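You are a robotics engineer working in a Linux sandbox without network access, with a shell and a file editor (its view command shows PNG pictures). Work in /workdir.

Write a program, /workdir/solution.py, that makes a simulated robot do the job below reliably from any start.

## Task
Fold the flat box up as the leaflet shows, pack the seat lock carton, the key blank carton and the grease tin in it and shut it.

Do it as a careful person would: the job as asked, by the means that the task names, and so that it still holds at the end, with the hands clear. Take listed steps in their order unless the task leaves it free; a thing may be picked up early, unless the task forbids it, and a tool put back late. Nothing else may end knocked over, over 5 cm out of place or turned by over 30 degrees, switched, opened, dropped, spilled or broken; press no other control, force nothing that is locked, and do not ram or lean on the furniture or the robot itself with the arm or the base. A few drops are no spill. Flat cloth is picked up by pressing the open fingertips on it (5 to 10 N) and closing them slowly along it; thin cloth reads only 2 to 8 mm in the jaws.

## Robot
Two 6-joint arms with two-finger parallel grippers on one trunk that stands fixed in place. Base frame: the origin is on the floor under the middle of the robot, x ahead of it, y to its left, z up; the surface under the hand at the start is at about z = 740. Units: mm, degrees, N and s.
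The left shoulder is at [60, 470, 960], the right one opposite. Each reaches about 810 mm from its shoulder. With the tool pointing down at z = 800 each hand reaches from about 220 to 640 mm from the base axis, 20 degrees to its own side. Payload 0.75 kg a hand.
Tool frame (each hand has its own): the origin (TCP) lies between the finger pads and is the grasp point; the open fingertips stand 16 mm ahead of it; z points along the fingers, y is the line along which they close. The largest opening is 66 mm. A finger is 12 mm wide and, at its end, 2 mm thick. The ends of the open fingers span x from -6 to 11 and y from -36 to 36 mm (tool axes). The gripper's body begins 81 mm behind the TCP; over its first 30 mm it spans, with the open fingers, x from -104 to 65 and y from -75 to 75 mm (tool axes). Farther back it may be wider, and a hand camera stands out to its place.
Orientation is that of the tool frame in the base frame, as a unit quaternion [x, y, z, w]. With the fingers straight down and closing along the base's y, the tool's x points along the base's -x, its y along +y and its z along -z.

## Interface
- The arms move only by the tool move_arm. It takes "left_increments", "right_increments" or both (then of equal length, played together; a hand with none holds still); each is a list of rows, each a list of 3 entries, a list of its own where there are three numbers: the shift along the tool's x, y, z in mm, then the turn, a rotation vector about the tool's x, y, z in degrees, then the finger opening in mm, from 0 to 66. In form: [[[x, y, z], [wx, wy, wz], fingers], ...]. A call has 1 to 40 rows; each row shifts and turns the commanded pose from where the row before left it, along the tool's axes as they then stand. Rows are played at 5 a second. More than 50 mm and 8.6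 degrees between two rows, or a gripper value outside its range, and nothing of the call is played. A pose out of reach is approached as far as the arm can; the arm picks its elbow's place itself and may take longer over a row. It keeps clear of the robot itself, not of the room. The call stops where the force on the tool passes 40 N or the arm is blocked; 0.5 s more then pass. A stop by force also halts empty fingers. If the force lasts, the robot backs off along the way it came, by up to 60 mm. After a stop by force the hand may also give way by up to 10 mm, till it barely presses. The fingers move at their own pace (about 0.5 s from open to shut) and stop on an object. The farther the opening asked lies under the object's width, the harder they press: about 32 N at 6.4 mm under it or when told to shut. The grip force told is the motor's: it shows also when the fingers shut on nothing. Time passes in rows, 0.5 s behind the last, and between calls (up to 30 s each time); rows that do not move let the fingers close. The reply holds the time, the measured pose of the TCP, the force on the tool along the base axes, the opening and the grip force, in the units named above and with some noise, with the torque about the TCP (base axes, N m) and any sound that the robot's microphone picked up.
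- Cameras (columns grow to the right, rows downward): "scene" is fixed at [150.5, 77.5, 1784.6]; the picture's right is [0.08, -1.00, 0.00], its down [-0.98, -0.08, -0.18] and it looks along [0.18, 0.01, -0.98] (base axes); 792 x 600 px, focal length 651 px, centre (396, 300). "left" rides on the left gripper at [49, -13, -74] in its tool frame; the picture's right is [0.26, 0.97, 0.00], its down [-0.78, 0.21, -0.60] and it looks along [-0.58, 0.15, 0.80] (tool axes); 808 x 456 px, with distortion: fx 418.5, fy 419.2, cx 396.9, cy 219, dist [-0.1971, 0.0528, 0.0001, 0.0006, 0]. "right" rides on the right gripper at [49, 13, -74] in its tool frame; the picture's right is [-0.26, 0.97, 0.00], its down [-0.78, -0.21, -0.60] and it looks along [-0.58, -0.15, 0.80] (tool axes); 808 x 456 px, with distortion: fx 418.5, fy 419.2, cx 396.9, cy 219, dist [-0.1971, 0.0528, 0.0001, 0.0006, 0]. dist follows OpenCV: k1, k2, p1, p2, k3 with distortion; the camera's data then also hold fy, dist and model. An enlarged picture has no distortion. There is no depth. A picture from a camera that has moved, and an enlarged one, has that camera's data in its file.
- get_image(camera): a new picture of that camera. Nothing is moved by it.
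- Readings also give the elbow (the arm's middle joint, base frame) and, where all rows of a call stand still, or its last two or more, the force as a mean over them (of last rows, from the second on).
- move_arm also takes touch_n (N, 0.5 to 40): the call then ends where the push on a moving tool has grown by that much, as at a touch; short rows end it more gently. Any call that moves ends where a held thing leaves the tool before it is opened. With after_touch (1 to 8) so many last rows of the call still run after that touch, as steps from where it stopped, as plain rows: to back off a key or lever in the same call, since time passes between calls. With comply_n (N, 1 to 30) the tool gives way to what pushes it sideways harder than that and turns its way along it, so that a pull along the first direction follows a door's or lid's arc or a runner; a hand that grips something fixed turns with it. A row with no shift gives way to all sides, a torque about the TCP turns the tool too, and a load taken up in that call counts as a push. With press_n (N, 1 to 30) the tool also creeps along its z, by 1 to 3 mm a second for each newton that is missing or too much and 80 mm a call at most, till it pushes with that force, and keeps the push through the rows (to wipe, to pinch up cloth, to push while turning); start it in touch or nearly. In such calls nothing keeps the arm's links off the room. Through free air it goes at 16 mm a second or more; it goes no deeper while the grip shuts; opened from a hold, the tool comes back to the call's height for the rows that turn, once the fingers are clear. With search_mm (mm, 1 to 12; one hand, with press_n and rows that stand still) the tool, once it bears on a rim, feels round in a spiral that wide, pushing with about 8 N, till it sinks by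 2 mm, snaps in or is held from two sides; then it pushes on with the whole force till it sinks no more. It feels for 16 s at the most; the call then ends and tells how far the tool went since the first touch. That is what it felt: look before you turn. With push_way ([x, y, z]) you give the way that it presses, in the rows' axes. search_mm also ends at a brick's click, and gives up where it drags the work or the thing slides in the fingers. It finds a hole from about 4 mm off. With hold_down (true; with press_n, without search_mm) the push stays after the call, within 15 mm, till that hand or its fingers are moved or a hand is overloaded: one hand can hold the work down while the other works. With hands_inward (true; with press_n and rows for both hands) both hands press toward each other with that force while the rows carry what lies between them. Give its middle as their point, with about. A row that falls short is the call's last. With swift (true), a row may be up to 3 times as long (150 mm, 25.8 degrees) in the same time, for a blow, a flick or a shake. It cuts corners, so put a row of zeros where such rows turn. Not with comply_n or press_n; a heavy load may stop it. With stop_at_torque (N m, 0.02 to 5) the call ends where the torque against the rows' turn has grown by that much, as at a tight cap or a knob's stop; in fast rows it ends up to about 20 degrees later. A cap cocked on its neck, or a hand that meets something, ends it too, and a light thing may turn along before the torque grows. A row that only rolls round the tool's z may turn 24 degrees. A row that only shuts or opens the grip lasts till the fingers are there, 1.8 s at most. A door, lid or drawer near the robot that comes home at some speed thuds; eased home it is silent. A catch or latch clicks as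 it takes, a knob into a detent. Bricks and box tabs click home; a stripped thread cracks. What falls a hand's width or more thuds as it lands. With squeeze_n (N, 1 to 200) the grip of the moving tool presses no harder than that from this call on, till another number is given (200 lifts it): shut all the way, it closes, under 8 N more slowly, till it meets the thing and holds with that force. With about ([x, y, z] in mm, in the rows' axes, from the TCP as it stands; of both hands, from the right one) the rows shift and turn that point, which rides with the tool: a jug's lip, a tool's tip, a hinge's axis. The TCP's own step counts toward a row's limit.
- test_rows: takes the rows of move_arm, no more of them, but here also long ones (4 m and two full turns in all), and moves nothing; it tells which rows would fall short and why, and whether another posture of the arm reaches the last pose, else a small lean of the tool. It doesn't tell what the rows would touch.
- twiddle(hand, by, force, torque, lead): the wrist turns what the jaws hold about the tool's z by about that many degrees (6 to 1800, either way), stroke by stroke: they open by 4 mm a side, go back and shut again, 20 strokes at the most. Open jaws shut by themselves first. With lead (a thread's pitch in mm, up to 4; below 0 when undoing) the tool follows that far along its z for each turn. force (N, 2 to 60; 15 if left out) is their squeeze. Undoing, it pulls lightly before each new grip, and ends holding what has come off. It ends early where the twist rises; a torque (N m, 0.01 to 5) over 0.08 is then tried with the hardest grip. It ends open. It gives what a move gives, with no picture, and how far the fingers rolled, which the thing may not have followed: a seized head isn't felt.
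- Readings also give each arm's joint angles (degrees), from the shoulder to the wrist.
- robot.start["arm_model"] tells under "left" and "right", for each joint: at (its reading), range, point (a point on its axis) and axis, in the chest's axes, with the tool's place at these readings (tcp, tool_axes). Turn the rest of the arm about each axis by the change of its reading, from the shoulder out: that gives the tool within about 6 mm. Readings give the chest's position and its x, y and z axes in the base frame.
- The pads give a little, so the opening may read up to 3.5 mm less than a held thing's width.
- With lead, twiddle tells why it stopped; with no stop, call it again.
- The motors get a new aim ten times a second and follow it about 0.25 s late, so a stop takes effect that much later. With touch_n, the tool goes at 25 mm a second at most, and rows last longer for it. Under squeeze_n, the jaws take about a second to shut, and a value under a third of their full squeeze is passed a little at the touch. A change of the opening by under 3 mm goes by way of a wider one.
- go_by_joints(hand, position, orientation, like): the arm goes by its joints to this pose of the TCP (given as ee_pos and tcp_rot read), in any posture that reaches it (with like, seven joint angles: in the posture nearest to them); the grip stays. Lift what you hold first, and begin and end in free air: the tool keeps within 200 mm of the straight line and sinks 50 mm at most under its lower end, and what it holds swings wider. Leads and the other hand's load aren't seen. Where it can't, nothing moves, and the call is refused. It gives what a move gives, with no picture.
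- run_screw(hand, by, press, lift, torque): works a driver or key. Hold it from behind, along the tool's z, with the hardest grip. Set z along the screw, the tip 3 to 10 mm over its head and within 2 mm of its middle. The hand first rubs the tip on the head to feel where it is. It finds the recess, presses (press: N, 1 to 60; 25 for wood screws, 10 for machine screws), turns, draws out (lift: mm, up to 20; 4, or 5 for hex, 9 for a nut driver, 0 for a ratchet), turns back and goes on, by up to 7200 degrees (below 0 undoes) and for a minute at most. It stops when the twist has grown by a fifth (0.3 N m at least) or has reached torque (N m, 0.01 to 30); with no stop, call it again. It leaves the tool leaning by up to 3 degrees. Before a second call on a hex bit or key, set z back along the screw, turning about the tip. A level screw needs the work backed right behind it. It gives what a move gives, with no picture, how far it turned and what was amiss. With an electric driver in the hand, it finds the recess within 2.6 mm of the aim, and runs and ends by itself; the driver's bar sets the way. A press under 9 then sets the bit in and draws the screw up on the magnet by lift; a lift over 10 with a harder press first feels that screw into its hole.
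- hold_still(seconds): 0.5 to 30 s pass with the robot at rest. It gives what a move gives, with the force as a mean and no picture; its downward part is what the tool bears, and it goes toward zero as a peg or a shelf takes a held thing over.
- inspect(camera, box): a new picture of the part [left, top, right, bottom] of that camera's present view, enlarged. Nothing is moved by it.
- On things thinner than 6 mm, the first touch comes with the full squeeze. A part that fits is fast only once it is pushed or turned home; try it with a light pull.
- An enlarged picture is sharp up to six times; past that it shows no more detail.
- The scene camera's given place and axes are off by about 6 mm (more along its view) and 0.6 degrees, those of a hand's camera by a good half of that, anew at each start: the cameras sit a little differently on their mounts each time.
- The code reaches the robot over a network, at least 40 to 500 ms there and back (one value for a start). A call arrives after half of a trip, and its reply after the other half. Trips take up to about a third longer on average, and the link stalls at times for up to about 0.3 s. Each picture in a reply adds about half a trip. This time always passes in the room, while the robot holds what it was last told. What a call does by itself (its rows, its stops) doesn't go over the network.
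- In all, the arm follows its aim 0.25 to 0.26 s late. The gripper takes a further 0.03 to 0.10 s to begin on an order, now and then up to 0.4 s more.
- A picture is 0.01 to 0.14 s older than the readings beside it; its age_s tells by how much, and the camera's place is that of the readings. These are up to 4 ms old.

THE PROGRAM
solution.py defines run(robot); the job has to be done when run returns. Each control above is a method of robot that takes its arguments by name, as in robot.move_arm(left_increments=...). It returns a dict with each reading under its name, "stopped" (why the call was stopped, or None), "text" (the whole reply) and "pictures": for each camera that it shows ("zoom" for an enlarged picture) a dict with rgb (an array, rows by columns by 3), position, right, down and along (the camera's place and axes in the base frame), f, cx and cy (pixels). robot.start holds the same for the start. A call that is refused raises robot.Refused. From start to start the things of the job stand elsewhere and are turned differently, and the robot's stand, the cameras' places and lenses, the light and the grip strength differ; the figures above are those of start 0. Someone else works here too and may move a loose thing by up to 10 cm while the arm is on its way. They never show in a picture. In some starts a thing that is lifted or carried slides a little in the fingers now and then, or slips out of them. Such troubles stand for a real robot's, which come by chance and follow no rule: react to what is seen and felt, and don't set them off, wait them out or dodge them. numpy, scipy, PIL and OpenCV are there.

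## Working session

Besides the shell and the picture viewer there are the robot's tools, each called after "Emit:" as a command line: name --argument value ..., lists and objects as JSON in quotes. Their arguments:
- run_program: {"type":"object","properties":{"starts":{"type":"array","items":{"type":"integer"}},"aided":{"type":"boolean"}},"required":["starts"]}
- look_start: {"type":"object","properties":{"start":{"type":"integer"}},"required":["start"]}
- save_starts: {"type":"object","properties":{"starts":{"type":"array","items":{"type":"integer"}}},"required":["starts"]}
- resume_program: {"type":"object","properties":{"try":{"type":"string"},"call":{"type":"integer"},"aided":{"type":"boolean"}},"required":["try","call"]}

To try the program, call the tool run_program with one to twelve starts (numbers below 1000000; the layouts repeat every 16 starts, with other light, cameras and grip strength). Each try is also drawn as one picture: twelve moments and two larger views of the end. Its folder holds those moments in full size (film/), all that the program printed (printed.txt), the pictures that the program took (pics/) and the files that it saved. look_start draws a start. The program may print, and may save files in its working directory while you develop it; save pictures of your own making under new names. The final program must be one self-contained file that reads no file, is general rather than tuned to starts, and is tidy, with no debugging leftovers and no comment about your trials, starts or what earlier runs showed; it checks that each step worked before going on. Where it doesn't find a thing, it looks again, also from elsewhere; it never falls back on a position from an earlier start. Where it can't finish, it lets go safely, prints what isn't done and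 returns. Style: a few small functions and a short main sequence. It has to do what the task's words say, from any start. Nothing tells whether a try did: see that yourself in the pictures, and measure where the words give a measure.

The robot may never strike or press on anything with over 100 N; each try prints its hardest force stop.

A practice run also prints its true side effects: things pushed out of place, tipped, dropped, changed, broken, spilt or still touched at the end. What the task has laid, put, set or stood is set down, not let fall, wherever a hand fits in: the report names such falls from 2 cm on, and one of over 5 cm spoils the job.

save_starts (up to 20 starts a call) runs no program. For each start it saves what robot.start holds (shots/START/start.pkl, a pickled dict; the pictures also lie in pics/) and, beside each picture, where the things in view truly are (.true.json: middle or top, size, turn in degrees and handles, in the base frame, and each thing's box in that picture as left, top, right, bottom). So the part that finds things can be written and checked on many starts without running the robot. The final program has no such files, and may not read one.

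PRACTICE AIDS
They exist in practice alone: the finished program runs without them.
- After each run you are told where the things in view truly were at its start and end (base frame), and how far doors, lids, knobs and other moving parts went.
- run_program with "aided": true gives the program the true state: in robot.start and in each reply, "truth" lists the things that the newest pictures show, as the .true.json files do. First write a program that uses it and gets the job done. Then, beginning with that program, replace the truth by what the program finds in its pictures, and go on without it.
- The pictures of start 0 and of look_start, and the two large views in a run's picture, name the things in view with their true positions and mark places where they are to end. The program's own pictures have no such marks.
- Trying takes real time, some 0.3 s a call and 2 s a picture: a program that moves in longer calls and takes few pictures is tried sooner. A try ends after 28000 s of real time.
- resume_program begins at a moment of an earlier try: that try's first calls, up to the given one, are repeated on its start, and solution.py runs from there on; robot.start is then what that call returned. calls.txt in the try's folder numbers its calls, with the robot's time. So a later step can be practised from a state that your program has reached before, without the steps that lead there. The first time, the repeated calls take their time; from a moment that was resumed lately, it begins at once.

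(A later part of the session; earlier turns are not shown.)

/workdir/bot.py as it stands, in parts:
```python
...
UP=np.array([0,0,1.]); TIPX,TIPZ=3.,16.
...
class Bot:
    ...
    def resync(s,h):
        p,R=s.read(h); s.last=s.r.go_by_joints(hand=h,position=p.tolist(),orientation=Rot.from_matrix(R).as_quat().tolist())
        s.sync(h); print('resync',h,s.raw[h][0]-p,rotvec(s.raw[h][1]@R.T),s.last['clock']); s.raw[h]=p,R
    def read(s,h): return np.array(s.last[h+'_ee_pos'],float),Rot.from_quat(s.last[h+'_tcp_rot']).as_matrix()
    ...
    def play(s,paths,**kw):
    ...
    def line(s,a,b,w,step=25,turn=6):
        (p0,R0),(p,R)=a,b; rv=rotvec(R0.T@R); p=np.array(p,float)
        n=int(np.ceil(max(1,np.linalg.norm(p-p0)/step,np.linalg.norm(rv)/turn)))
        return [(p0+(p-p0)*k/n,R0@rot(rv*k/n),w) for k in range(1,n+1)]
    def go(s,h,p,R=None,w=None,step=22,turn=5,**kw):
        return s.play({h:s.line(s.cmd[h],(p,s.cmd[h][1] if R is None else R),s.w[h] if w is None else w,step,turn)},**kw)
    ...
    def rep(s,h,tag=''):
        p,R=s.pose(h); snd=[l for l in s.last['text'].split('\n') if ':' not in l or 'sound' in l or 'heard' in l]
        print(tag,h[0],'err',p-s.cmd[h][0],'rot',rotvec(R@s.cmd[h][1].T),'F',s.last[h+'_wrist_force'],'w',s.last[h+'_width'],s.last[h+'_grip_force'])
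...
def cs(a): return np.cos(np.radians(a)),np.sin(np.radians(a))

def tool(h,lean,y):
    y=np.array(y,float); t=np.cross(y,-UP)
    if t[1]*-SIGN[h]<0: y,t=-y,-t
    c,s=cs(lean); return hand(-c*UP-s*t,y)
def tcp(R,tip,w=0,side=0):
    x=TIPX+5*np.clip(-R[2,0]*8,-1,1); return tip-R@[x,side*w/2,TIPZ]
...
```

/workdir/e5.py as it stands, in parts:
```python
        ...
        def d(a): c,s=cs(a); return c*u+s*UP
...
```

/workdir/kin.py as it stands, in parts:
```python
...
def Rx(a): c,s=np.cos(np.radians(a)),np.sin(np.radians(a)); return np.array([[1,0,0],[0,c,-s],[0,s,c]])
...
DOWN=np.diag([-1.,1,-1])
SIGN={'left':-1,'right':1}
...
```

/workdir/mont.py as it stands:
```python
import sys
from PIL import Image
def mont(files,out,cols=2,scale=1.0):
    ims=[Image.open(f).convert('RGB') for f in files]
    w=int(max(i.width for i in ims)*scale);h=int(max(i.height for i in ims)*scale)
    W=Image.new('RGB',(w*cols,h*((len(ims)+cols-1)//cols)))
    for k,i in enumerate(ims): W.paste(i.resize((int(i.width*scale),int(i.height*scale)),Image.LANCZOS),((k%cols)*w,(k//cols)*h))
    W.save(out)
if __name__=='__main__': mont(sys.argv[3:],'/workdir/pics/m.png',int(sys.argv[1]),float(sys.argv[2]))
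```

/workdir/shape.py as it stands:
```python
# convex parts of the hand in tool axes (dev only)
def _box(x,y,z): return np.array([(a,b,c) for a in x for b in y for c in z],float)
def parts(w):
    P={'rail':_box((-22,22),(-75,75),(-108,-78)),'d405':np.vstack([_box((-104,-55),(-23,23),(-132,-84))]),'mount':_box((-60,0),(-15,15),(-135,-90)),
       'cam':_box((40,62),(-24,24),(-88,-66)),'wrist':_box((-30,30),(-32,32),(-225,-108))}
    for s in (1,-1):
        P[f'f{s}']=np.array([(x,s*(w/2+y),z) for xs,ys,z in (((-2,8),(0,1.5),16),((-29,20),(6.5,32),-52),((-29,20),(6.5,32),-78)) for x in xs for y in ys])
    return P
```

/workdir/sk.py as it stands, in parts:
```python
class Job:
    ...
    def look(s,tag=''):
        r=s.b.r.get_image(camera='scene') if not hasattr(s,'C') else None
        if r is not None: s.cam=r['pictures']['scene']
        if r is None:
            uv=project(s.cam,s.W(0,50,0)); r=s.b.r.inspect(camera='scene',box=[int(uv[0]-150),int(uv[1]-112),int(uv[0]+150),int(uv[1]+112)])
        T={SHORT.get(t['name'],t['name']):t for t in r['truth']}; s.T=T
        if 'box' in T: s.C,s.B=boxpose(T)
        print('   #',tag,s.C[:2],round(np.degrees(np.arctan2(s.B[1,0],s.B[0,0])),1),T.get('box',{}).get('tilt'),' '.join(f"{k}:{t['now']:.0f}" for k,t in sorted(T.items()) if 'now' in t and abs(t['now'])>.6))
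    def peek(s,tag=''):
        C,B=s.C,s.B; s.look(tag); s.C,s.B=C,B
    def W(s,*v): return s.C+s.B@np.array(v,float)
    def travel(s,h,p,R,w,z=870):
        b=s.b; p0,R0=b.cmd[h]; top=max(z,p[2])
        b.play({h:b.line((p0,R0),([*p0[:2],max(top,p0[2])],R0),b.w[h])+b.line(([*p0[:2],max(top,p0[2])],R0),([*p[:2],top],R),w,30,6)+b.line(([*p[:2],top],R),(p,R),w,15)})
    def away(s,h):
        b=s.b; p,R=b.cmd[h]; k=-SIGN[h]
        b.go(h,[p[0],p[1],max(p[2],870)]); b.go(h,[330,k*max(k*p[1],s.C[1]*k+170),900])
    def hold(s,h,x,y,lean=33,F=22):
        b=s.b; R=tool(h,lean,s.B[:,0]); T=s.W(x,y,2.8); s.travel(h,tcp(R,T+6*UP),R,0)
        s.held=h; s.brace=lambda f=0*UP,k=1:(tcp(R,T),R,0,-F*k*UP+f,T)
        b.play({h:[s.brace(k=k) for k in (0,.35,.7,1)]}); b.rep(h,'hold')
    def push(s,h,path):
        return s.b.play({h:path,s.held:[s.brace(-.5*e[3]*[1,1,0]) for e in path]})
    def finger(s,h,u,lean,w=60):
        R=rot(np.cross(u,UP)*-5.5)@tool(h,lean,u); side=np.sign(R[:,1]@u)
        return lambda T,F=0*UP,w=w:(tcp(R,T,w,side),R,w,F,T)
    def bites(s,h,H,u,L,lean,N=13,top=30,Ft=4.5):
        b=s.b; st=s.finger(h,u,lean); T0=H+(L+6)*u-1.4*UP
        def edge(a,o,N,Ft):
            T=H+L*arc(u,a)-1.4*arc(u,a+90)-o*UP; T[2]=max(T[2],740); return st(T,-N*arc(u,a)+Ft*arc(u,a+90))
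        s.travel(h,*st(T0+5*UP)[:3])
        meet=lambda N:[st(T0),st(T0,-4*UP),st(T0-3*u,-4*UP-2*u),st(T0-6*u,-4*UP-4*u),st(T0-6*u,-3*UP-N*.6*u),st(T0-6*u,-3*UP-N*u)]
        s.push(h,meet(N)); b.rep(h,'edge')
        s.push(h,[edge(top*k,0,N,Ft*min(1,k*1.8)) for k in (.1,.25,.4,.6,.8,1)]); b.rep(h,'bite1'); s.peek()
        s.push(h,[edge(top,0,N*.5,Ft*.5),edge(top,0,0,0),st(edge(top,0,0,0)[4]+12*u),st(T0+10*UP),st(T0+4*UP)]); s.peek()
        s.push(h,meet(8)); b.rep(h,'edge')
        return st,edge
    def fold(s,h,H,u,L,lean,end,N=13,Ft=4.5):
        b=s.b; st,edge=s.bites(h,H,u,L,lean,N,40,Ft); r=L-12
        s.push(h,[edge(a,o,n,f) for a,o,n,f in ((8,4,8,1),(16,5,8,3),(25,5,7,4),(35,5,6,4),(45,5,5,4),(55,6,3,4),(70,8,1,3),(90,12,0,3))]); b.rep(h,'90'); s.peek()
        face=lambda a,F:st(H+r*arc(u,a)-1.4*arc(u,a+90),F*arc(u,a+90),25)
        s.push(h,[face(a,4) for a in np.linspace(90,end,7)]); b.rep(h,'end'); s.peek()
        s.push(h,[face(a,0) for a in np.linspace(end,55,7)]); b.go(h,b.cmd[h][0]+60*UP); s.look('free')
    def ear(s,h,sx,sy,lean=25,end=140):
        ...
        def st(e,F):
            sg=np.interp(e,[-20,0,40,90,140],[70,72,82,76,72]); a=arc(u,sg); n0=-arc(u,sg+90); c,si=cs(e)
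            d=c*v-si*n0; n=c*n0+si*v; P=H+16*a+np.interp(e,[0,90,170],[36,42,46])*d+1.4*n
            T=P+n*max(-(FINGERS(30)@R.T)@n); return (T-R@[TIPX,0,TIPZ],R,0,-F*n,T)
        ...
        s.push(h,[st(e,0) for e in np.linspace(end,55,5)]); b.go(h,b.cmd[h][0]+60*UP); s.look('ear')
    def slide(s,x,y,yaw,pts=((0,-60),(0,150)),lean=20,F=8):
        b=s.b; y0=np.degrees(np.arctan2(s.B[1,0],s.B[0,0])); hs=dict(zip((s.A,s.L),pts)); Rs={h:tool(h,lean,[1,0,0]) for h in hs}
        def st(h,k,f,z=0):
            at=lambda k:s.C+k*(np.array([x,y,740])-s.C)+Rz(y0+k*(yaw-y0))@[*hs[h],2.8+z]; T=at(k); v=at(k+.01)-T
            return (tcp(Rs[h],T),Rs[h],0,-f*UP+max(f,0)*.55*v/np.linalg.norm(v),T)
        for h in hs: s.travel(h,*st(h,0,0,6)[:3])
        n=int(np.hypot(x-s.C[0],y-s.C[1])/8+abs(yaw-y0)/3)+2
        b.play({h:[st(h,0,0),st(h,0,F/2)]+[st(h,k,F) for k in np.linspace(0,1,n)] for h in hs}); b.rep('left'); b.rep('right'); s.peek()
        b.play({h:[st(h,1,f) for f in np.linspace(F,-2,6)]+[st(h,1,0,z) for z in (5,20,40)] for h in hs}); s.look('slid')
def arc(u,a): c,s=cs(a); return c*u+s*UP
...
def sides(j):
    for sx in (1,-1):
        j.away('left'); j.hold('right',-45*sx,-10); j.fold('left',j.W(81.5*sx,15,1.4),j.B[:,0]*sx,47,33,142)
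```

View /workdir/pics/m.png

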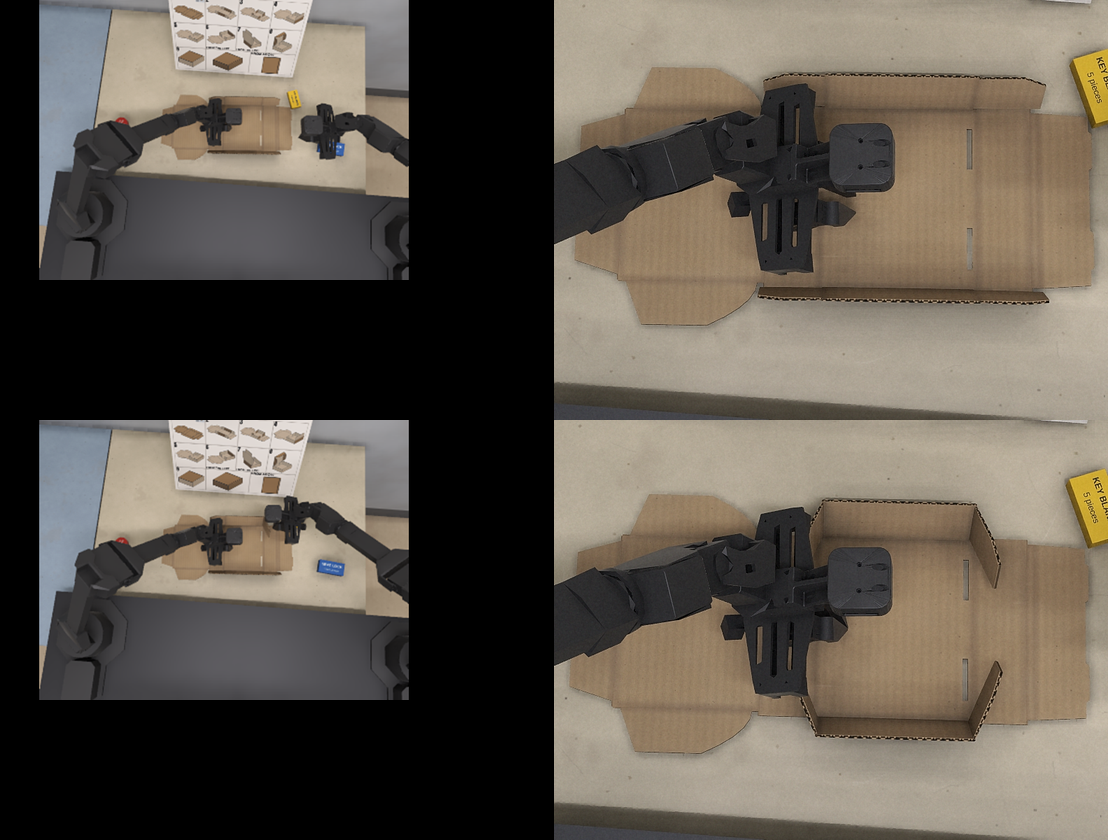

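```bash
cd /workdir
python3 - <<'E'
s=open('sk.py').read()
s=s.replace("def hold(s,h,x,y,lean=33,F=22):","def hold(s,h,x,y,lean=33,F=19):").replace("s.brace(-.5*e[3]","s.brace(-.55*e[3]")
s=s.replace("+b.line(([*p[:2],top],R),(p,R),w,15)})","+b.line(([*p[:2],top],R),(p+12*UP,R),w,20)+[(p+k*UP,R,w) for k in (5,0)]})")
s=s.replace("P=H+16*a+","P=H+19*a+")
s=s.replace("""    def bites(s,h,H,u,L,lean,N=13,top=30,Ft=4.5):
        b=s.b; st=s.finger(h,u,lean);""","""    def bites(s,h,H,u,L,st,N=13,top=30,Ft=4.5,again=True):
        b=s.b;""").replace("        s.push(h,meet(8)); b.rep(h,'edge')\n","        if again: s.push(h,meet(8)); b.rep(h,'edge')\n").replace("s.bites(h,H,u,L,lean,N,40,Ft)","s.bites(h,H,u,L,s.finger(h,u,lean),N,40,Ft)")
s=s.replace("    def slide(",'''    def across(s,y,z,lean,side,w,F=(0,0)):
        R=s.B@Rx(lean)@DOWN; T=s.W(0,y,z); return T-R@[TIPX,side*w/2,TIPZ],R,w,s.B@[0,*F],T
    def front(s,h):
        b=s.b; Y=s.B[:,1]; R=s.B@Rx(5.5)@DOWN
        s.bites(h,s.W(0,-111,1.4),-Y,56,lambda T,F=0*UP:(tcp(R,T,60,-1),R,60,F,T),13,42,4.5,False)
        O=lambda y,z,F=(0,0),w=50:s.across(y,z,30,-1,w,F)
        b.play({h:b.line(b.cmd[h],O(-174,8)[:2],50)+[O(-172,4),O(-167,3),O(-162,3,(2,0))]}); b.rep(h,'under'); s.peek()
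        pt=lambda a,r:(-69.1-r*cs(a)[0],1.4+r*cs(a)[1])
        s.push(h,[O(*pt(a,r),f) for a,r,f in ((3,92,(3,2)),(7,91,(3,3)),(13,90,(3,3)),(21,88,(3,3)),(30,86,(3,2.5)))]); b.rep(h,'30'); s.peek()
        s.push(h,[O(*pt(a,83),(2.5*cs(a)[1],2.5*cs(a)[0]),30) for a in (40,52,64,76,88,96)]); b.rep(h,'90'); s.peek()
        s.push(h,[O(*pt(a,83),w=30) for a in (85,70,55,40)]+[O(-150,55,w=30),O(-175,55,w=44)]); s.look('front')
    def roll(s,h):
        b=s.b; I=lambda y,z,lean,w,F=(0,0):s.across(y,z,lean,1,w,F)
        b.play({h:b.line(b.cmd[h],I(-150,64,25,44)[:2],44)})
        s.push(h,[I(y,z,25,44,(f,0)) for y,z,f in ((-135,66,0),(-120,72,1),(-105,78,1.5),(-90,82,2),(-75,84,2))]); b.rep(h,'up'); s.peek()
        def at(psi,r,lean,F):
            c,si=cs(psi); y0=np.interp(psi,[0,90],[-69.1,-62.2]); z0=np.interp(psi,[0,90],[55,48.3])
            y=y0+r*si-1.4*c; z=z0+r*c+1.4*si; w=44 if psi<70 else max(y+71,0)/cs(lean)[0]
            return I(y,z,lean,w,(F*c,-F*si) if psi<90 else (0,-F*si))
        s.push(h,[at(*a) for a in ((10,30,25,3),(25,31,23,4),(40,32,20,4),(55,33,17,4))]); b.rep(h,'55'); s.peek()
        s.push(h,[at(*a) for a in ((70,34,14,4),(82,34,12,4),(95,34,10,4))]); b.rep(h,'95'); s.peek()
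        s.push(h,[at(*a) for a in ((108,34,8,5),(120,34,7,5),(135,34,6,5))]); b.rep(h,'135'); s.peek()
        s.push(h,[at(*a) for a in ((150,34,4,5),(162,34,2,4),(172,34,1,2),(180,34,0,0))]); b.rep(h,'180'); s.peek()
        p,R=b.cmd[h]; b.play({h:[(p,R,0)]*3}); b.rep(h,'squeeze'); s.peek()
        b.play({h:[(p,R,24)]*3}); s.peek(); b.go(h,p+70*UP); s.look('rolled')
    def slide(''')
open('sk.py','w').write(s)
E
cat > e15.py <<'E'
def run(robot):
    j=Job(robot); b=j.b; j.slide(395,20,0); sides(j)
    j.away('left'); j.hold('right',0,-40); j.look()
    for sx in (1,-1): j.ear('left',sx,1)
    j.away('right'); j.hold('left',0,30); j.look()
    for sx in (1,-1): j.ear('right',sx,-1)
    j.front('right'); j.roll('right')
E
./mk sk.py e15.py
```

```text
(no output)
```

Emit:
run_program --starts '[0]' --aided true

```text
start 0: the program ran to its end; ended at 166 s after 116 calls; force stops 2, the hardest at 40 N; side effects: spares box is still touched; picture: runs/026_start0/film.png
truly, at the start (base frame, mm): flat box middle [374.0, 86.0, 741.0], turned 9.0 degrees; seat lock carton middle [328.0, -274.0, 751.0], turned -96.0 degrees; flat box inside top [374.0, 88.0, 743.0], turned 9.0 degrees; key blank carton middle [487.0, -122.0, 749.0], turned 166.0 degrees; grease tin middle [358.0, 450.0, 750.0], turned -23.0 degrees; flat box inner wall middle [397.0, -58.0, 741.0], turned to 0.0 degrees (shut 90.0, open 0.0); flat box wall top middle [393.0, -32.0, 741.0], turned to -0.0 degrees (shut 90.0, open 0.0); flat box left front ear middle [285.0, -24.0, 741.0], turned to -0.0 degrees (shut 90.0, open 0.0); flat box front wall middle [389.0, -5.0, 741.0], turned to -0.0 degrees (shut 90.0, open 0.0); flat box lid middle [345.0, 264.0,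 741.0], turned to 0.0 degrees (shut 90.0, open 0.0); flat box back wall middle [359.0, 178.0, 741.0], turned to -0.0 degrees (shut 90.0, open 0.0); flat box left side middle [270.0, 70.0, 741.0], turned to -0.0 degrees (shut 90.0, open 0.0); flat box right front ear middle [493.0, 9.0, 741.0], turned to -0.0 degrees (shut 90.0, open 0.0); flat box right lid wing middle [438.0, 282.0, 741.0], turned to 0.0 degrees (shut 90.0, open 0.0); flat box left lid wing middle [251.0, 252.0, 741.0], turned to 0.0 degrees (shut 90.0, open 0.0); flat box right back ear middle [463.0, 194.0, 741.0], turned to 0.0 degrees (shut 90.0, open 0.0)
truly, at the end (base frame, mm): flat box middle [398.0, 23.0, 741.0], turned 3.0 degrees; seat lock carton middle [328.0, -274.0, 751.0], turned -96.0 degrees; flat box inside top [398.0, 25.0, 743.0], turned 3.0 degrees; key blank carton middle [498.0, -154.0, 749.0], turned -154.0 degrees; grease tin middle [358.0, 450.0, 750.0], turned -23.0 degrees; flat box back wall middle [393.0, 116.0, 742.0], turned to 0.1 degrees (shut 90.0, open 0.0); flat box right back ear middle [460.0, 102.0, 772.0], turned to 69.2 degrees (shut 90.0, open 0.0); flat box left back ear middle [328.0, 94.0, 772.0], turned to 70.8 degrees (shut 90.0, open 0.0); flat box inner wall middle [403.0, -77.0, 808.0], turned to 15.6 degrees (shut 90.0, open 0.0); flat box right side middle [487.0, 28.0, 764.0], turned to 70.2 degrees (shut 90.0, open 0.0); flat box left side middle [309.0, 18.0, 764.0], turned to 70.8 degrees (shut 90.0, open 0.0); flat box wall top middle [403.0, -76.0, 782.0], turned to 21.7 degrees (shut 90.0, open 0.0); flat box front wall middle [402.0, -60.0, 760.0], turned to 52.2 degrees (shut 90.0, open 0.0); flat box right front ear middle [465.0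, -48.0, 773.0], turned to 72.9 degrees (shut 90.0, open 0.0); flat box left front ear middle [339.0, -54.0, 773.0], turned to 73.3 degrees (shut 90.0, open 0.0); flat box lid middle [388.0, 203.0, 742.0], turned to -0.1 degrees (shut 90.0, open 0.0)
truly, parts that move: flat box inner wall turns from 90 (shut) to 0 (open) degrees: 0 at the start, 0 to 33.6 on the way, 15.6 at the end; flat box wall top turns from 90 (shut) to 0 (open) degrees: -0 at the start, -0 to 46.2 on the way, 21.7 at the end; flat box left front ear turns from 90 (shut) to 0 (open) degrees: -0 at the start, -3.9 to 140 on the way, 73.3 at the end; flat box front wall turns from 90 (shut) to 0 (open) degrees: -0 at the start, -0 to 99.4 on the way, 52.2 at the end; flat box lid turns from 90 (shut) to 0 (open) degrees: 0 at the start, -0.2 to 0.1 on the way, -0.1 at the end; flat box back wall turns from 90 (shut) to 0 (open) degrees: -0 at the start, -0.2 to 0.3 on the way, 0.1 at the end; flat box left side turns from 90 (shut) to 0 (open) degrees: -0 at the start, -0 to 137.1 on the way, 70.8 at the end; flat box right front ear turns from 90 (shut) to 0 (open) degrees: -0 at the start, -1.4 to 135.6 on the way, 72.9 at the end
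 19.8] 2.5 0 bear+:69 bear-:71 fear+:69 fear-:71 front:10 inner:29 side+:66 side-:65 top:27
   #  [394.2  19.8] 2.5 0 bear+:69 bear-:71 fear+:69 fear-:71 inner:12 side+:66 side-:65 top:10
under r err [-2.2  4.2  1.7] rot [ 0.4 -0.3  0.4] F [-7.8, -3.7, 3.6] w 50.0 0.1
   #  [394.2  19.8] 2.5 0 bear+:69 bear-:71 fear+:69 fear-:71 inner:12 side+:66 side-:65 top:10
30 r err [-2.4  5.   2. ] rot [ 0.8 -0.   0. ] F [1.6, 0.3, -10.0] w 50.3 0.6
   #  [394.2  19.8] 2.5 0 bear+:69 bear-:71 fear+:69 fear-:71 front:18 inner:19 side+:66 side-:65 top:19
90 r err [-1.4 -0.4  1.6] rot [0.5 0.1 0.2] F [-8.3, -10.0, 2.2] w 30.3 0.3
   #  [394.2  19.8] 2.5 0 bear+:69 bear-:71 fear+:85 fear-:84 front:78 inner:21 side+:63 side-:64 top:20
   # front [394.2  19.8] 2.5 0 bear+:69 bear-:71 fear+:69 fear-:71 front:37 inner:12 side+:63 side-:64 top:11
up r err [-1.1 -0.5  1.6] rot [ 0.2 -0.1  0. ] F [-8.0, -8.3, 1.9] w 44.0 0.1
   #  [394.2  19.8] 2.5 0 bear+:69 bear-:71 fear+:82 fear-:82 front:74 inner:16 side+:63 side-:64 top:16
55 r err [-1.3  1.8  2. ] rot [ 0.3 -0.  -0.1] F [-6.3, -8.3, 4.3] w 44.4 0.4
   #  [394.2  19.8] 2.5 0 bear+:69 bear-:71 fear+:113 fear-:113 front:98 inner:24 side+:66 side-:66 top:22
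95 r err [ 7.2 -2.4 14.5] rot [ 1.1 -0.3  0.5] F [-13.6, -21.2, 20.3] w 43.7 1.4
   #  [394.7  20.3] 2.6 0 bear+:69 bear-:71 fear+:126 fear-:126 front:99 inner:31 side+:70 side-:70 top:33
  NOTE stopped in row 3 (right hand): the force on the tool passed its limit at 40 N (the readings are from after the stop) (hand on the other arm); the commanded pose is now the measured one
135 r err [0. 0. 0.] rot [0. 0. 0.] F [2.5, 2.3, 2.7] w 34.4 0.6
   #  [396.3  22. ] 3.0 0 bear+:69 bear-:71 fear+:121 fear-:121 front:96 inner:33 side+:72 side-:72 top:37
  NOTE stopped in row 3 (right hand): the force on the tool passed its limit at 40 N (the readings are from after the stop); the commanded pose is now the measured one
180 r err [0. 0. 0.] rot [0. 0. 0.] F [8.3, 7.9, 3.9] w 21.1 0.0
   #  [397.4  23.1] 3.1 0 bear+:69 bear-:71 fear+:112 fear-:112 front:89 inner:33 side+:74 side-:74 top:44
squeeze r err [-0.  2.  4.] rot [ 0.7 -0.   0.2] F [2.5, 2.7, 1.5] w 0.0 23.8
   #  [397.5  23. ] 3.0 0 bear+:69 bear-:71 fear+:96 fear-:96 front:80 inner:31 side+:74 side-:74 top:46
   #  [397.8  23.1] 3.2 0 bear+:69 bear-:71 fear+:108 fear-:108 front:95 inner:22 side+:74 side-:74 top:34
   # rolled [397.8  23.1] 3.2 0 bear+:69 bear-:71 fear+:73 fear-:73 front:52 inner:16 side+:70 side-:71 top:22
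```

```bash
cd /workdir; grep -n "" runs/026_start0/printed.txt | sed -n '1,52p' | cut -c1-150; tail -42 runs/026_start0/calls.txt | tr '\n' ';'; ls runs/026_start0/pics | grep png | tail -14
```

```text
1:   # start [373.8  86.3] 9.2 0 
2: l err [2.1 2.1 0.8] rot [-0.  -0.3  0.4] F [-10.2, 9.7, 15.2] w 0.0 24.9
3: r err [ 2.3 -3.8  0.3] rot [-0.7 -0.1 -0.3] F [7.1, 10.5, 4.6] w 0.0 24.6
4:   #  [399.4  25.9] 1.8 0 
5:   # slid [399.4  25.8] 1.8 0 
6:hold r err [-0.7  0.7  0.4] rot [-0.1 -0.2  0.3] F [-2.9, -3.9, 27.3] w 0.0 25.0
7:edge l err [-0.6  1.4  1.6] rot [ 0.2  0.5 -0.2] F [18.1, -3.6, -0.6] w 61.8 6.2
8:bite1 l err [ 0.4  7.6 -4.4] rot [0.8 0.7 0.2] F [25.0, -8.2, -0.5] w 61.8 6.0
9:   #  [398.   28.9] 3.5 0 side+:31
10:   #  [398.   28.9] 3.5 0 side+:10
11:edge l err [-1.   0.4  1.6] rot [0.2 0.2 0. ] F [16.0, -4.3, -0.1] w 60.3 1.8
12:90 l err [0.4 1.  2.7] rot [-0.2 -0.1 -0.2] F [14.4, -10.1, -3.9] w 60.3 1.3
13:   #  [398.  29.] 3.6 0 side+:87
14:end l err [1.8 0.3 2.8] rot [-0.1 -0.2 -0. ] F [13.5, -8.1, -1.1] w 25.9 1.5
15:   #  [398.1  29. ] 3.5 0 bear+:-1 fear+:-1 side+:135
16:   # free [398.  29.] 3.6 0 bear+:-1 fear+:-1 side+:70
17:hold r err [ 0.6 -1.2  0.7] rot [-0.1  0.  -0.1] F [-3.5, -3.5, 24.5] w 0.0 25.4
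18:edge l err [ 0.2 -0.   1.1] rot [ 0.2 -0.6 -0.5] F [-18.6, 11.3, 13.2] w 62.2 6.3
19:bite1 l err [-2.8  0.7 -4.3] rot [ 0.6 -0.6 -0.3] F [-12.0, -2.5, -4.6] w 62.2 5.9
20:   #  [397.2  26.9] 3.4 0 bear+:-1 fear+:-1 side+:70 side-:34
21:   #  [397.4  26.9] 3.5 0 bear+:-1 fear+:-1 side+:70 side-:11
22:edge l err [2.1 0.4 1.1] rot [ 0.1 -0.8 -0.8] F [-11.9, 8.5, 12.9] w 61.8 5.1
23:90 l err [-2.6 -0.8  0.4] rot [-0.1 -0.3 -0.1] F [-9.7, 6.8, 4.2] w 61.0 1.4
24:   #  [397.8  27.2] 3.2 0 bear+:-1 fear+:-1 side+:70 side-:86
25:end l err [-4.1 -0.5  0.9] rot [-0.  -0.2 -0.1] F [-10.4, 7.5, 11.2] w 25.5 2.1
26:   #  [397.9  27.3] 3.2 0 bear+:-1 bear-:-4 fear+:-1 fear-:-4 side+:70 side-:137
27:   # free [398.   27.8] 3.2 0 bear+:-1 bear-:-1 fear+:-1 fear-:-1 side+:70 side-:70
28:hold r err [-1.5  0.8  0.5] rot [-0.1 -0.1  0.2] F [-4.1, -3.5, 26.2] w 0.0 24.6
29:   #  [395.1  23.9] 2.8 0 bear+:-1 bear-:-1 fear+:-1 fear-:-1 side+:70 side-:70
30:90 l err [-3.2  0.1  0.9] rot [-0.   0.2 -0.2] F [-8.5, 6.9, 3.0] w 0.0 24.9
31:   #  [395.   24.1] 2.8 0 bear+:92 fear+:-1 fear-:-1 side+:71 side-:70
32:end l err [-0.1  3.  -0.6] rot [0.3 0.1 0. ] F [-9.9, 7.3, 4.0] w 0.0 24.9
33:   #  [395.   24.1] 2.8 0 bear+:136 fear+:-1 fear-:-1 side+:65 side-:70
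34:   # ear [395.1  24.1] 2.9 0 bear+:69 fear+:-1 fear-:-1 side+:65 side-:70
35:90 l err [-0.8  0.7 -0.4] rot [ 0.3 -0.2 -0.2] F [-6.3, 6.4, 2.9] w 0.0 24.6
36:   #  [395.2  24.2] 2.9 0 bear+:69 bear-:91 fear+:-1 fear-:-1 side+:65 side-:72
37:end l err [-0.5  0.1 -0.8] rot [ 0.4 -0.2 -0.2] F [-5.9, 6.6, 3.0] w 0.0 25.0
38:   #  [395.3  24.2] 2.9 0 bear+:69 bear-:139 fear+:-1 fear-:-1 side+:65 side-:66
39:   # ear [395.3  24.4] 2.9 0 bear+:69 bear-:71 fear+:-1 fear-:-1 side+:65 side-:66
40:hold l err [ 1.8 -0.2  0.5] rot [-0.1 -0.4  0.2] F [-0.5, 3.6, 29.3] w 0.0 25.4
41:   #  [393.7  20. ] 2.7 0 bear+:69 bear-:71 fear+:-1 fear-:-1 side+:65 side-:66
42:90 r err [-2.7  2.4  0.9] rot [ 0.3 -0.   0.7] F [-9.3, -8.9, 3.1] w 0.0 25.1
43:   #  [394.   19.9] 2.6 0 bear+:69 bear-:71 fear+:94 fear-:-1 side+:71 side-:66
44:end r err [-0.6 -1.1 -0.3] rot [ 0.1 -0.2  0.1] F [-11.1, -10.9, 3.3] w 0.0 25.6
45:   #  [394.   19.9] 2.6 0 bear+:69 bear-:71 fear+:136 fear-:-1 side+:65 side-:66
46:   # ear [394.   19.9] 2.6 0 bear+:69 bear-:71 fear+:69 fear-:-1 side+:66 side-:66
47:90 r err [-1.9 -0.7  1.9] rot [ 0.2 -0.   0.1] F [-6.0, -8.0, 3.0] w 0.0 25.0
48:   #  [394.2  19.9] 2.6 0 bear+:69 bear-:71 fear+:69 fear-:90 side+:66 side-:72
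49:end r err [-2.9  1.3 -0.7] rot [-0.1 -0.1  0.5] F [-4.9, -7.7, 3.8] w 0.0 24.8
50:   #  [394.2  19.9] 2.6 0 bear+:69 bear-:71 fear+:69 fear-:140 side+:66 side-:65
51:   # ear [394.3  19.9] 2.7 0 bear+:69 bear-:71 fear+:69 fear-:71 side+:66 side-:65
52:edge r err [-0.5  0.7  0.3] rot [ 0.4  0.4 -0.9] F [-4.4, -17.8, 6.7] w 62.2 7.5
75 119.5 s move_arm;76 120.8 s move_arm;77 120.9 s inspect;78 124.7 s move_arm;79 127.0 s move_arm;80 127.1 s inspect;81 128.5 s move_arm;82 128.6 s inspect;83 130.3 s move_arm;84 131.5 s move_arm;85 131.6 s inspect;86 137.3 s move_arm;87 139.3 s move_arm;88 141.2 s move_arm;89 141.2 s inspect;90 142.9 s move_arm;91 143.1 s inspect;92 145.3 s move_arm;93 145.4 s inspect;94 147.1 s move_arm;95 147.2 s inspect;96 149.1 s move_arm;97 149.2 s inspect;98 151.6 s move_arm;99 151.7 s inspect;100 152.6 s move_arm;101 154.2 s move_arm;102 154.3 s inspect;103 155.9 s move_arm;104 156.0 s inspect;105 157.8 s move_arm;106 157.9 s inspect;107 159.2 s move_arm;108 159.3 s inspect;109 160.4 s move_arm;110 160.5 s inspect;111 161.8 s move_arm;112 161.9 s inspect;113 163.8 s move_arm;114 163.9 s inspect;115 165.4 s move_arm;116 165.5 s inspect;111_zoom.png
113_zoom.png
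116_zoom.png
118_zoom.png
120_zoom.png
122_zoom.png
126_zoom.png
128_zoom.png
130_zoom.png
132_zoom.png
134_zoom.png
136_zoom.png
139_zoom.png
141_zoom.png
```

```bash
cd /workdir; sed -n '53,55p' runs/026_start0/printed.txt | cut -c1-150; P=runs/026_start0/pics; python3 mont.py 2 0.75 $P/126_zoom.png $P/128_zoom.png $P/130_zoom.png $P/132_zoom.png
```

```text
bite1 r err [-5.1 13.1  3.4] rot [ 1.8 -0.2  0.9] F [1.4, -4.8, -3.5] w 60.7 1.9
   #  [394.2  19.8] 2.5 0 bear+:69 bear-:71 fear+:69 fear-:71 front:10 inner:29 side+:66 side-:65 top:27
   #  [394.2  19.8] 2.5 0 bear+:69 bear-:71 fear+:69 fear-:71 inner:12 side+:66 side-:65 top:10
```

View /workdir/pics/m.png

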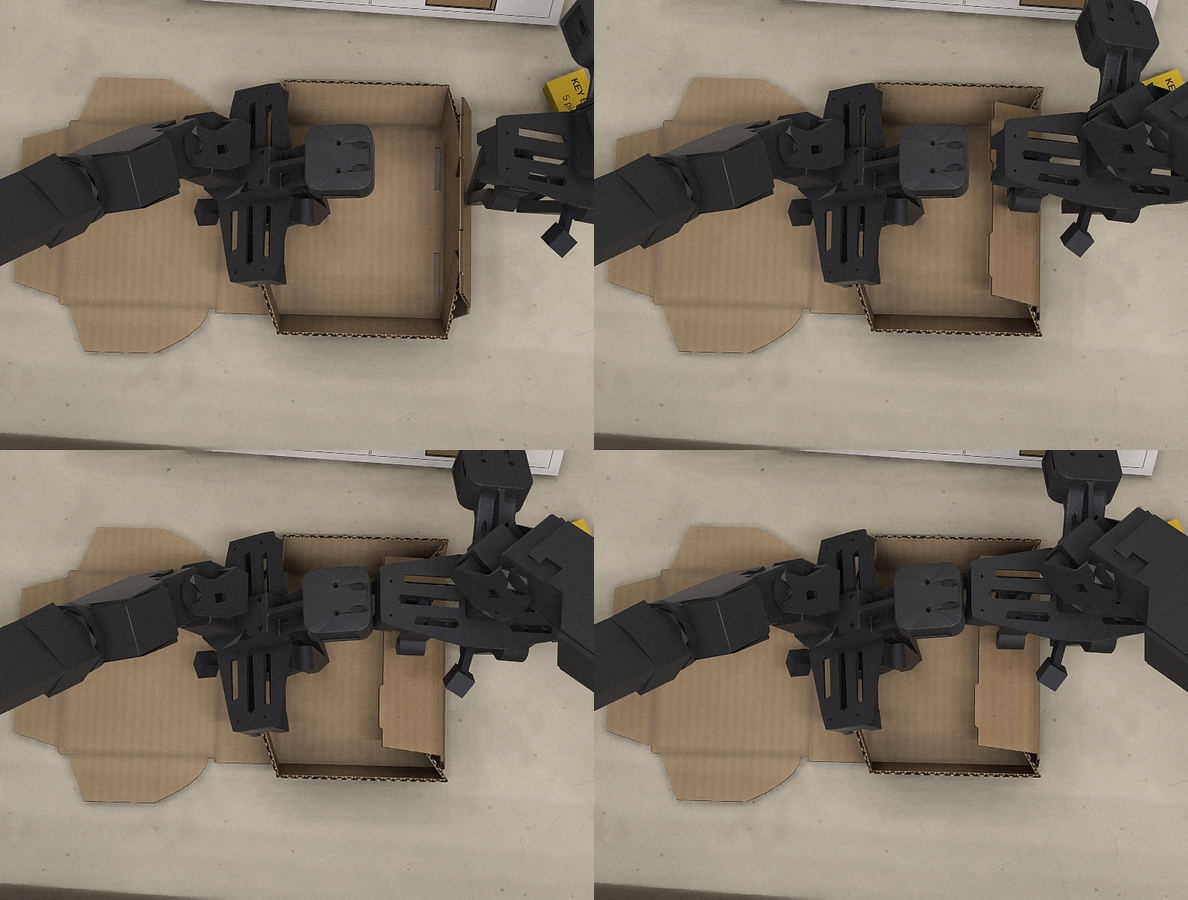

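```bash
cd /workdir
sed -n '36,48p' runs/026_start0/calls.txt | tr '\n' ';'
cat > e16.py <<'E'
def run(robot):
    j=Job(robot); b=j.b
    for h in SIGN: b.resync(h)
    j.away('left'); j.hold('right',-45,-10); h='left'; u=j.B[:,0]; H=j.W(81.5,15,1.4); st=j.finger(h,u,33)
    face=lambda a,F:st(H+38*arc(u,a)-1.4*arc(u,a+90),F*arc(u,a+90),14)
    j.travel(h,*face(50,0)[:3])
    def over(end,F,t=0,tag=''):
        j.push(h,[face(a,3) for a in np.linspace(60,135,6)]+[face(a,f) for a,f in zip(np.linspace(135,end,5),np.linspace(3,F,5))]); b.rep(h,tag); j.peek(tag)
        if t: robot.hold_still(seconds=t); j.peek('held')
        j.push(h,[face(a,0) for a in np.linspace(135,50,6)]); j.peek('free')
    over(140,3,0,'again'); over(140,3,15,'long'); over(150,10,0,'10N'); over(160,18,0,'18N')
    robot.hold_still(seconds=30); j.peek('later')
E
./mk sk.py e16.py
```

```text
36 63.8 s move_arm;37 66.0 s move_arm;38 66.1 s inspect;39 68.2 s move_arm;40 68.3 s inspect;41 70.4 s move_arm;42 71.6 s move_arm;43 71.7 s inspect;44 72.6 s move_arm;45 74.8 s move_arm;46 78.4 s move_arm;47 79.8 s move_arm;48 80.0 s inspect;
```

Emit:
resume_program --try "026_start0" --call 42 --aided true

```text
start 0: the program ran to its end; ended at 153 s after 28 calls; force stops 0; side effects: spares box is still touched; spares box right side is still touched; picture: runs/027_start0/film.png
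truly, at the start (base frame, mm): flat box middle [374.0, 86.0, 741.0], turned 9.0 degrees; seat lock carton middle [328.0, -274.0, 751.0], turned -96.0 degrees; flat box inside top [374.0, 88.0, 743.0], turned 9.0 degrees; key blank carton middle [487.0, -122.0, 749.0], turned 166.0 degrees; grease tin middle [358.0, 450.0, 750.0], turned -23.0 degrees; flat box inner wall middle [397.0, -58.0, 741.0], turned to 0.0 degrees (shut 90.0, open 0.0); flat box wall top middle [393.0, -32.0, 741.0], turned to -0.0 degrees (shut 90.0, open 0.0); flat box left front ear middle [285.0, -24.0, 741.0], turned to -0.0 degrees (shut 90.0, open 0.0); flat box front wall middle [389.0, -5.0, 741.0], turned to -0.0 degrees (shut 90.0, open 0.0); flat box lid middle [345.0, 264.0, 741.0], turned to 0.0 degrees (shut 90.0, open 0.0); flat box back wall middle [359.0, 178.0, 741.0], turned to -0.0 degrees (shut 90.0, open 0.0); flat box left side middle [270.0, 70.0, 741.0], turned to -0.0 degrees (shut 90.0, open 0.0); flat box right front ear middle [493.0, 9.0, 741.0], turned to -0.0 degrees (shut 90.0, open 0.0); flat box right lid wing middle [438.0, 282.0, 741.0], turned to 0.0 degrees (shut 90.0, open 0.0); flat box left lid wing middle [251.0, 252.0, 741.0], turned to 0.0 degrees (shut 90.0, open 0.0); flat box right back ear middle [463.0, 194.0, 741.0], turned to 0.0 degrees (shut 90.0, open 0.0)
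truly, at the end (base frame, mm): flat box middle [400.0, 32.0, 741.0], turned 3.0 degrees; seat lock carton middle [328.0, -274.0, 751.0], turned -96.0 degrees; flat box inside top [400.0, 34.0, 743.0], turned 3.0 degrees; key blank carton middle [496.0, -152.0, 749.0], turned -157.0 degrees; grease tin middle [358.0, 450.0, 750.0], turned -23.0 degrees; flat box right side middle [485.0, 37.0, 765.0], turned to 81.6 degrees (shut 90.0, open 0.0); flat box left side middle [311.0, 28.0, 764.0], turned to 70.2 degrees (shut 90.0, open 0.0); flat box right back ear middle [495.0, 125.0, 762.0], turned to -34.6 degrees (shut 90.0, open 0.0); flat box left front ear middle [316.0, -67.0, 763.0], turned to -0.7 degrees (shut 90.0, open 0.0); flat box front wall middle [405.0, -60.0, 742.0], turned to 0.1 degrees (shut 90.0, open 0.0); flat box right front ear middle [506.0, -52.0, 762.0], turned to -34.4 degrees (shut 90.0, open 0.0); flat box left back ear middle [306.0, 120.0, 763.0], turned to -0.7 degrees (shut 90.0, open 0.0); flat box wall top middle [406.0, -87.0, 742.0], turned to 0.1 degrees (shut 90.0, open 0.0); flat box back wall middle [395.0, 125.0, 741.0], turned to 0.1 degrees (shut 90.0, open 0.0); flat box inner wall middle [408.0, -114.0, 742.0], turned to 0.0 degrees (shut 90.0, open 0.0); flat box right lid wing middle [485.0, 220.0, 742.0], turned to 0.3 degrees (shut 90.0, open 0.0)
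truly, parts that move: flat box inner wall turns from 90 (shut) to 0 (open) degrees: 0 at the start, 0 to 0 on the way, 0 at the end; flat box wall top turns from 90 (shut) to 0 (open) degrees: -0 at the start, -0 to 0.1 on the way, 0.1 at the end; flat box left front ear turns from 90 (shut) to 0 (open) degrees: -0 at the start, -3.9 to 0.1 on the way, -0.7 at the end; flat box front wall turns from 90 (shut) to 0 (open) degrees: -0 at the start, -0 to 0.1 on the way, 0.1 at the end; flat box lid turns from 90 (shut) to 0 (open) degrees: 0 at the start, -0.1 to 0.1 on the way, -0.1 at the end; flat box back wall turns from 90 (shut) to 0 (open) degrees: -0 at the start, -0.2 to 0.2 on the way, 0.1 at the end; flat box left side turns from 90 (shut) to 0 (open) degrees: -0 at the start, -0 to 137.1 on the way, 70.2 at the end; flat box right front ear turns from 90 (shut) to 0 (open) degrees: -0 at the start, -38.2 to 0.1 on the way, -34.4 at the end
   # start [397.9  27.7] 3.2 0 bear+:-1 fear+:-1 fear-:-1 side+:70 side-:70
resync left [-0.5  0.8 -2.4] [ 0.4  0.1 -0.2] 72.6
resync right [0.  0.2 0.1] [ 0.1  0.1 -0.1] 73.5
hold r err [-1.8  0.7  0.4] rot [0.1 0.1 0. ] F [-1.2, -2.8, 32.9] w 0.0 25.3
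again l err [ 7.5  8.6 -2.6] rot [ 0.1 -0.1  1.1] F [15.0, -7.8, 0.0] w 14.8 2.5
   # again [399.6  31.8] 3.1 0 bear+:-5 bear-:-1 fear+:-5 fear-:-1 side+:137 side-:70
   # free [399.6  31.8] 3.1 0 bear+:-1 bear-:-1 fear+:-1 fear-:-1 side+:70 side-:70
long l err [ 7.3  8.8 -2.3] rot [ 0.  -0.2  0.9] F [15.3, -8.5, 0.0] w 14.8 3.2
   # long [399.6  31.8] 3.1 0 bear+:-5 bear-:-1 fear+:-5 fear-:-1 side+:137 side-:70
   # held [399.7  31.9] 3.0 0 bear+:-6 bear-:-1 fear+:-6 fear-:-1 side+:137 side-:70
   # free [399.7  31.9] 3.0 0 bear+:-1 bear-:-1 fear+:-1 fear-:-1 side+:72 side-:70
10N l err [8.6 8.5 0.2] rot [-0.3 -0.4  1. ] F [14.7, -4.2, 12.4] w 15.2 3.5
   # 10N [399.5  32.1] 3.1 0 bear+:-20 bear-:-1 fear+:-20 fear-:-1 side+:144 side-:70
   # free [399.6  32.2] 3.1 0 bear+:-8 bear-:-1 fear+:-8 fear-:-1 side+:73 side-:70
18N l err [9.2 9.1 3.4] rot [-0.3 -0.2  1.2] F [9.9, 1.7, 33.4] w 14.8 2.2
   # 18N [399.5  32.2] 3.1 0 bear+:-38 bear-:-1 fear+:-38 fear-:-1 side+:150 side-:70
   # free [399.6  32.2] 3.1 0 bear+:-35 bear-:-1 fear+:-35 fear-:-1 side+:82 side-:70
   # later [400.4  32.2] 3.0 0 bear+:-35 bear-:-1 fear+:-34 fear-:-1 side+:82 side-:70
```

```bash
cd /workdir
python3 - <<'E'
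s=open('sk.py').read()
i=s.index("    def front("); j=s.index("    def slide(")
s=s[:i]+'''    def front(s,h):
        b=s.b; Y=s.B[:,1]; R=s.B@Rx(5.5)@DOWN
        s.bites(h,s.W(0,-111,1.4),-Y,56,lambda T,F=0*UP:(tcp(R,T,60,-1),R,60,F,T),13,36,4.5,False)
        def O(a,r,o,lean,w,F): c,si=cs(a); return s.across(-118-r*c-1.4*si,3.5+r*si-1.4*c-o,lean,-1,w,F)
        s.push(h,[s.across(-168,6,5,-1,40)]+[O(*a) for a in ((20,49,10,5,40,(2,0)),(30,49,11,3,35,(4,.5)),(42,49,11,0,30,(4,0)),(56,49,12,-3,25,(4,-1)),(72,49,13,-6,25,(3.5,-1.5)),(90,49,14,-8,25,(3,-1.5)))]); b.rep(h,'90'); s.peek()
        s.push(h,[O(a,36,0,l,25,(3*cs(a)[1],3*cs(a)[0]-1)) for a,l in ((102,-6),(114,-3),(126,0),(138,3))]); b.rep(h,'138'); s.peek()
        s.push(h,[O(a,38,0,5,35,(0,0)) for a in (120,100,80,60,45)]+[s.across(-165,25,10,-1,60)]); s.look('hook')
    def roll(s,h):
        b=s.b; O=lambda y,z,F=(0,0),lean=35,w=66:s.across(y,z,lean,-1,w,F)
        b.play({h:b.line(b.cmd[h],O(-150,9)[:2],66)+[O(-140,5),O(-130,3),O(-122,2.5,(1,0))]}); b.rep(h,'under'); s.peek()
        def pt(a,r): c,si=cs(a); return -69.1-r*c-1.4*si,1.4+r*si-1.4*c
        s.push(h,[O(*pt(a,r),f) for a,r,f in ((3,49,(4,1)),(6,47,(4,2.5)),(12,45,(3.5,3)),(20,42,(3,3)),(30,39,(2.5,3)))]); b.rep(h,'30'); s.peek()
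        def both(a,psi,r,F,ro=36):
            c,si=cs(a+psi); c2,s2=cs(a+psi/2); o=np.array(pt(a,ro))
            i=np.array([-69.1-46.9*cs(a)[0]-6.9*c2-r*c-1.4*si,1.4+46.9*cs(a)[1]+6.9*s2+r*si-1.4*c]); d=i-o
            return O(*o,F,np.degrees(np.arctan2(d[1],d[0])),np.hypot(*d))
        s.push(h,[O(*pt(42,37),(2,2),42),O(*pt(52,36),(2,2),48),both(58,88,40,(2,1.5)),both(62,95,38,(2,1))]); b.rep(h,'62'); s.peek()
        s.push(h,[both(a,97,38,(2,f)) for a,f in ((68,0),(74,-1),(80,-2))]); b.rep(h,'80'); s.peek()
        s.push(h,[both(*a) for a in ((84,102,38,(1,-3)),(88,108,37,(0,-4),33))]); b.rep(h,'88'); s.peek()
        g=s.held; b.play({g:[s.brace(k=k) for k in (.6,.2,-.1)]}); p,R=b.cmd[g]; b.go(g,p+70*UP+50*s.B[:,1])
        b.play({h:[both(*a) for a in ((89,120,36,(0,-4),28),(90,135,35,(0,-4),22))]}); b.rep(h,'135'); s.peek()
        b.play({h:[both(*a) for a in ((90,150,34,(0,-4),17),(90,162,34,(0,-3),15),(90,172,34,(0,-2),14))]}); b.rep(h,'172'); s.peek()
        p,R=b.cmd[h]; b.play({h:[(p,R,0)]*3}); b.rep(h,'squeeze'); s.peek()
        b.play({h:[(p,R,24)]*3}); s.peek(); b.go(h,p+70*UP); s.look('rolled')
'''+s[j:]
open('sk.py','w').write(s)
E
cat > e17.py <<'E'
def run(robot):
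    j=Job(robot); b=j.b
    for h in SIGN: b.resync(h)
    j.away('right'); j.hold('left',0,35); j.look()
    j.front('right'); j.roll('right')
E
./mk sk.py e17.py; sed -n '58,86p' runs/026_start0/calls.txt | tr '\n' ';'
```

```text
58 96.7 s move_arm;59 96.8 s inspect;60 98.2 s move_arm;61 98.3 s inspect;62 100.0 s move_arm;63 101.2 s move_arm;64 101.3 s inspect;65 103.2 s move_arm;66 105.3 s move_arm;67 108.6 s move_arm;68 110.0 s move_arm;69 110.1 s inspect;70 114.0 s move_arm;71 116.2 s move_arm;72 116.3 s inspect;73 117.8 s move_arm;74 117.9 s inspect;75 119.5 s move_arm;76 120.8 s move_arm;77 120.9 s inspect;78 124.7 s move_arm;79 127.0 s move_arm;80 127.1 s inspect;81 128.5 s move_arm;82 128.6 s inspect;83 130.3 s move_arm;84 131.5 s move_arm;85 131.6 s inspect;86 137.3 s move_arm;
```

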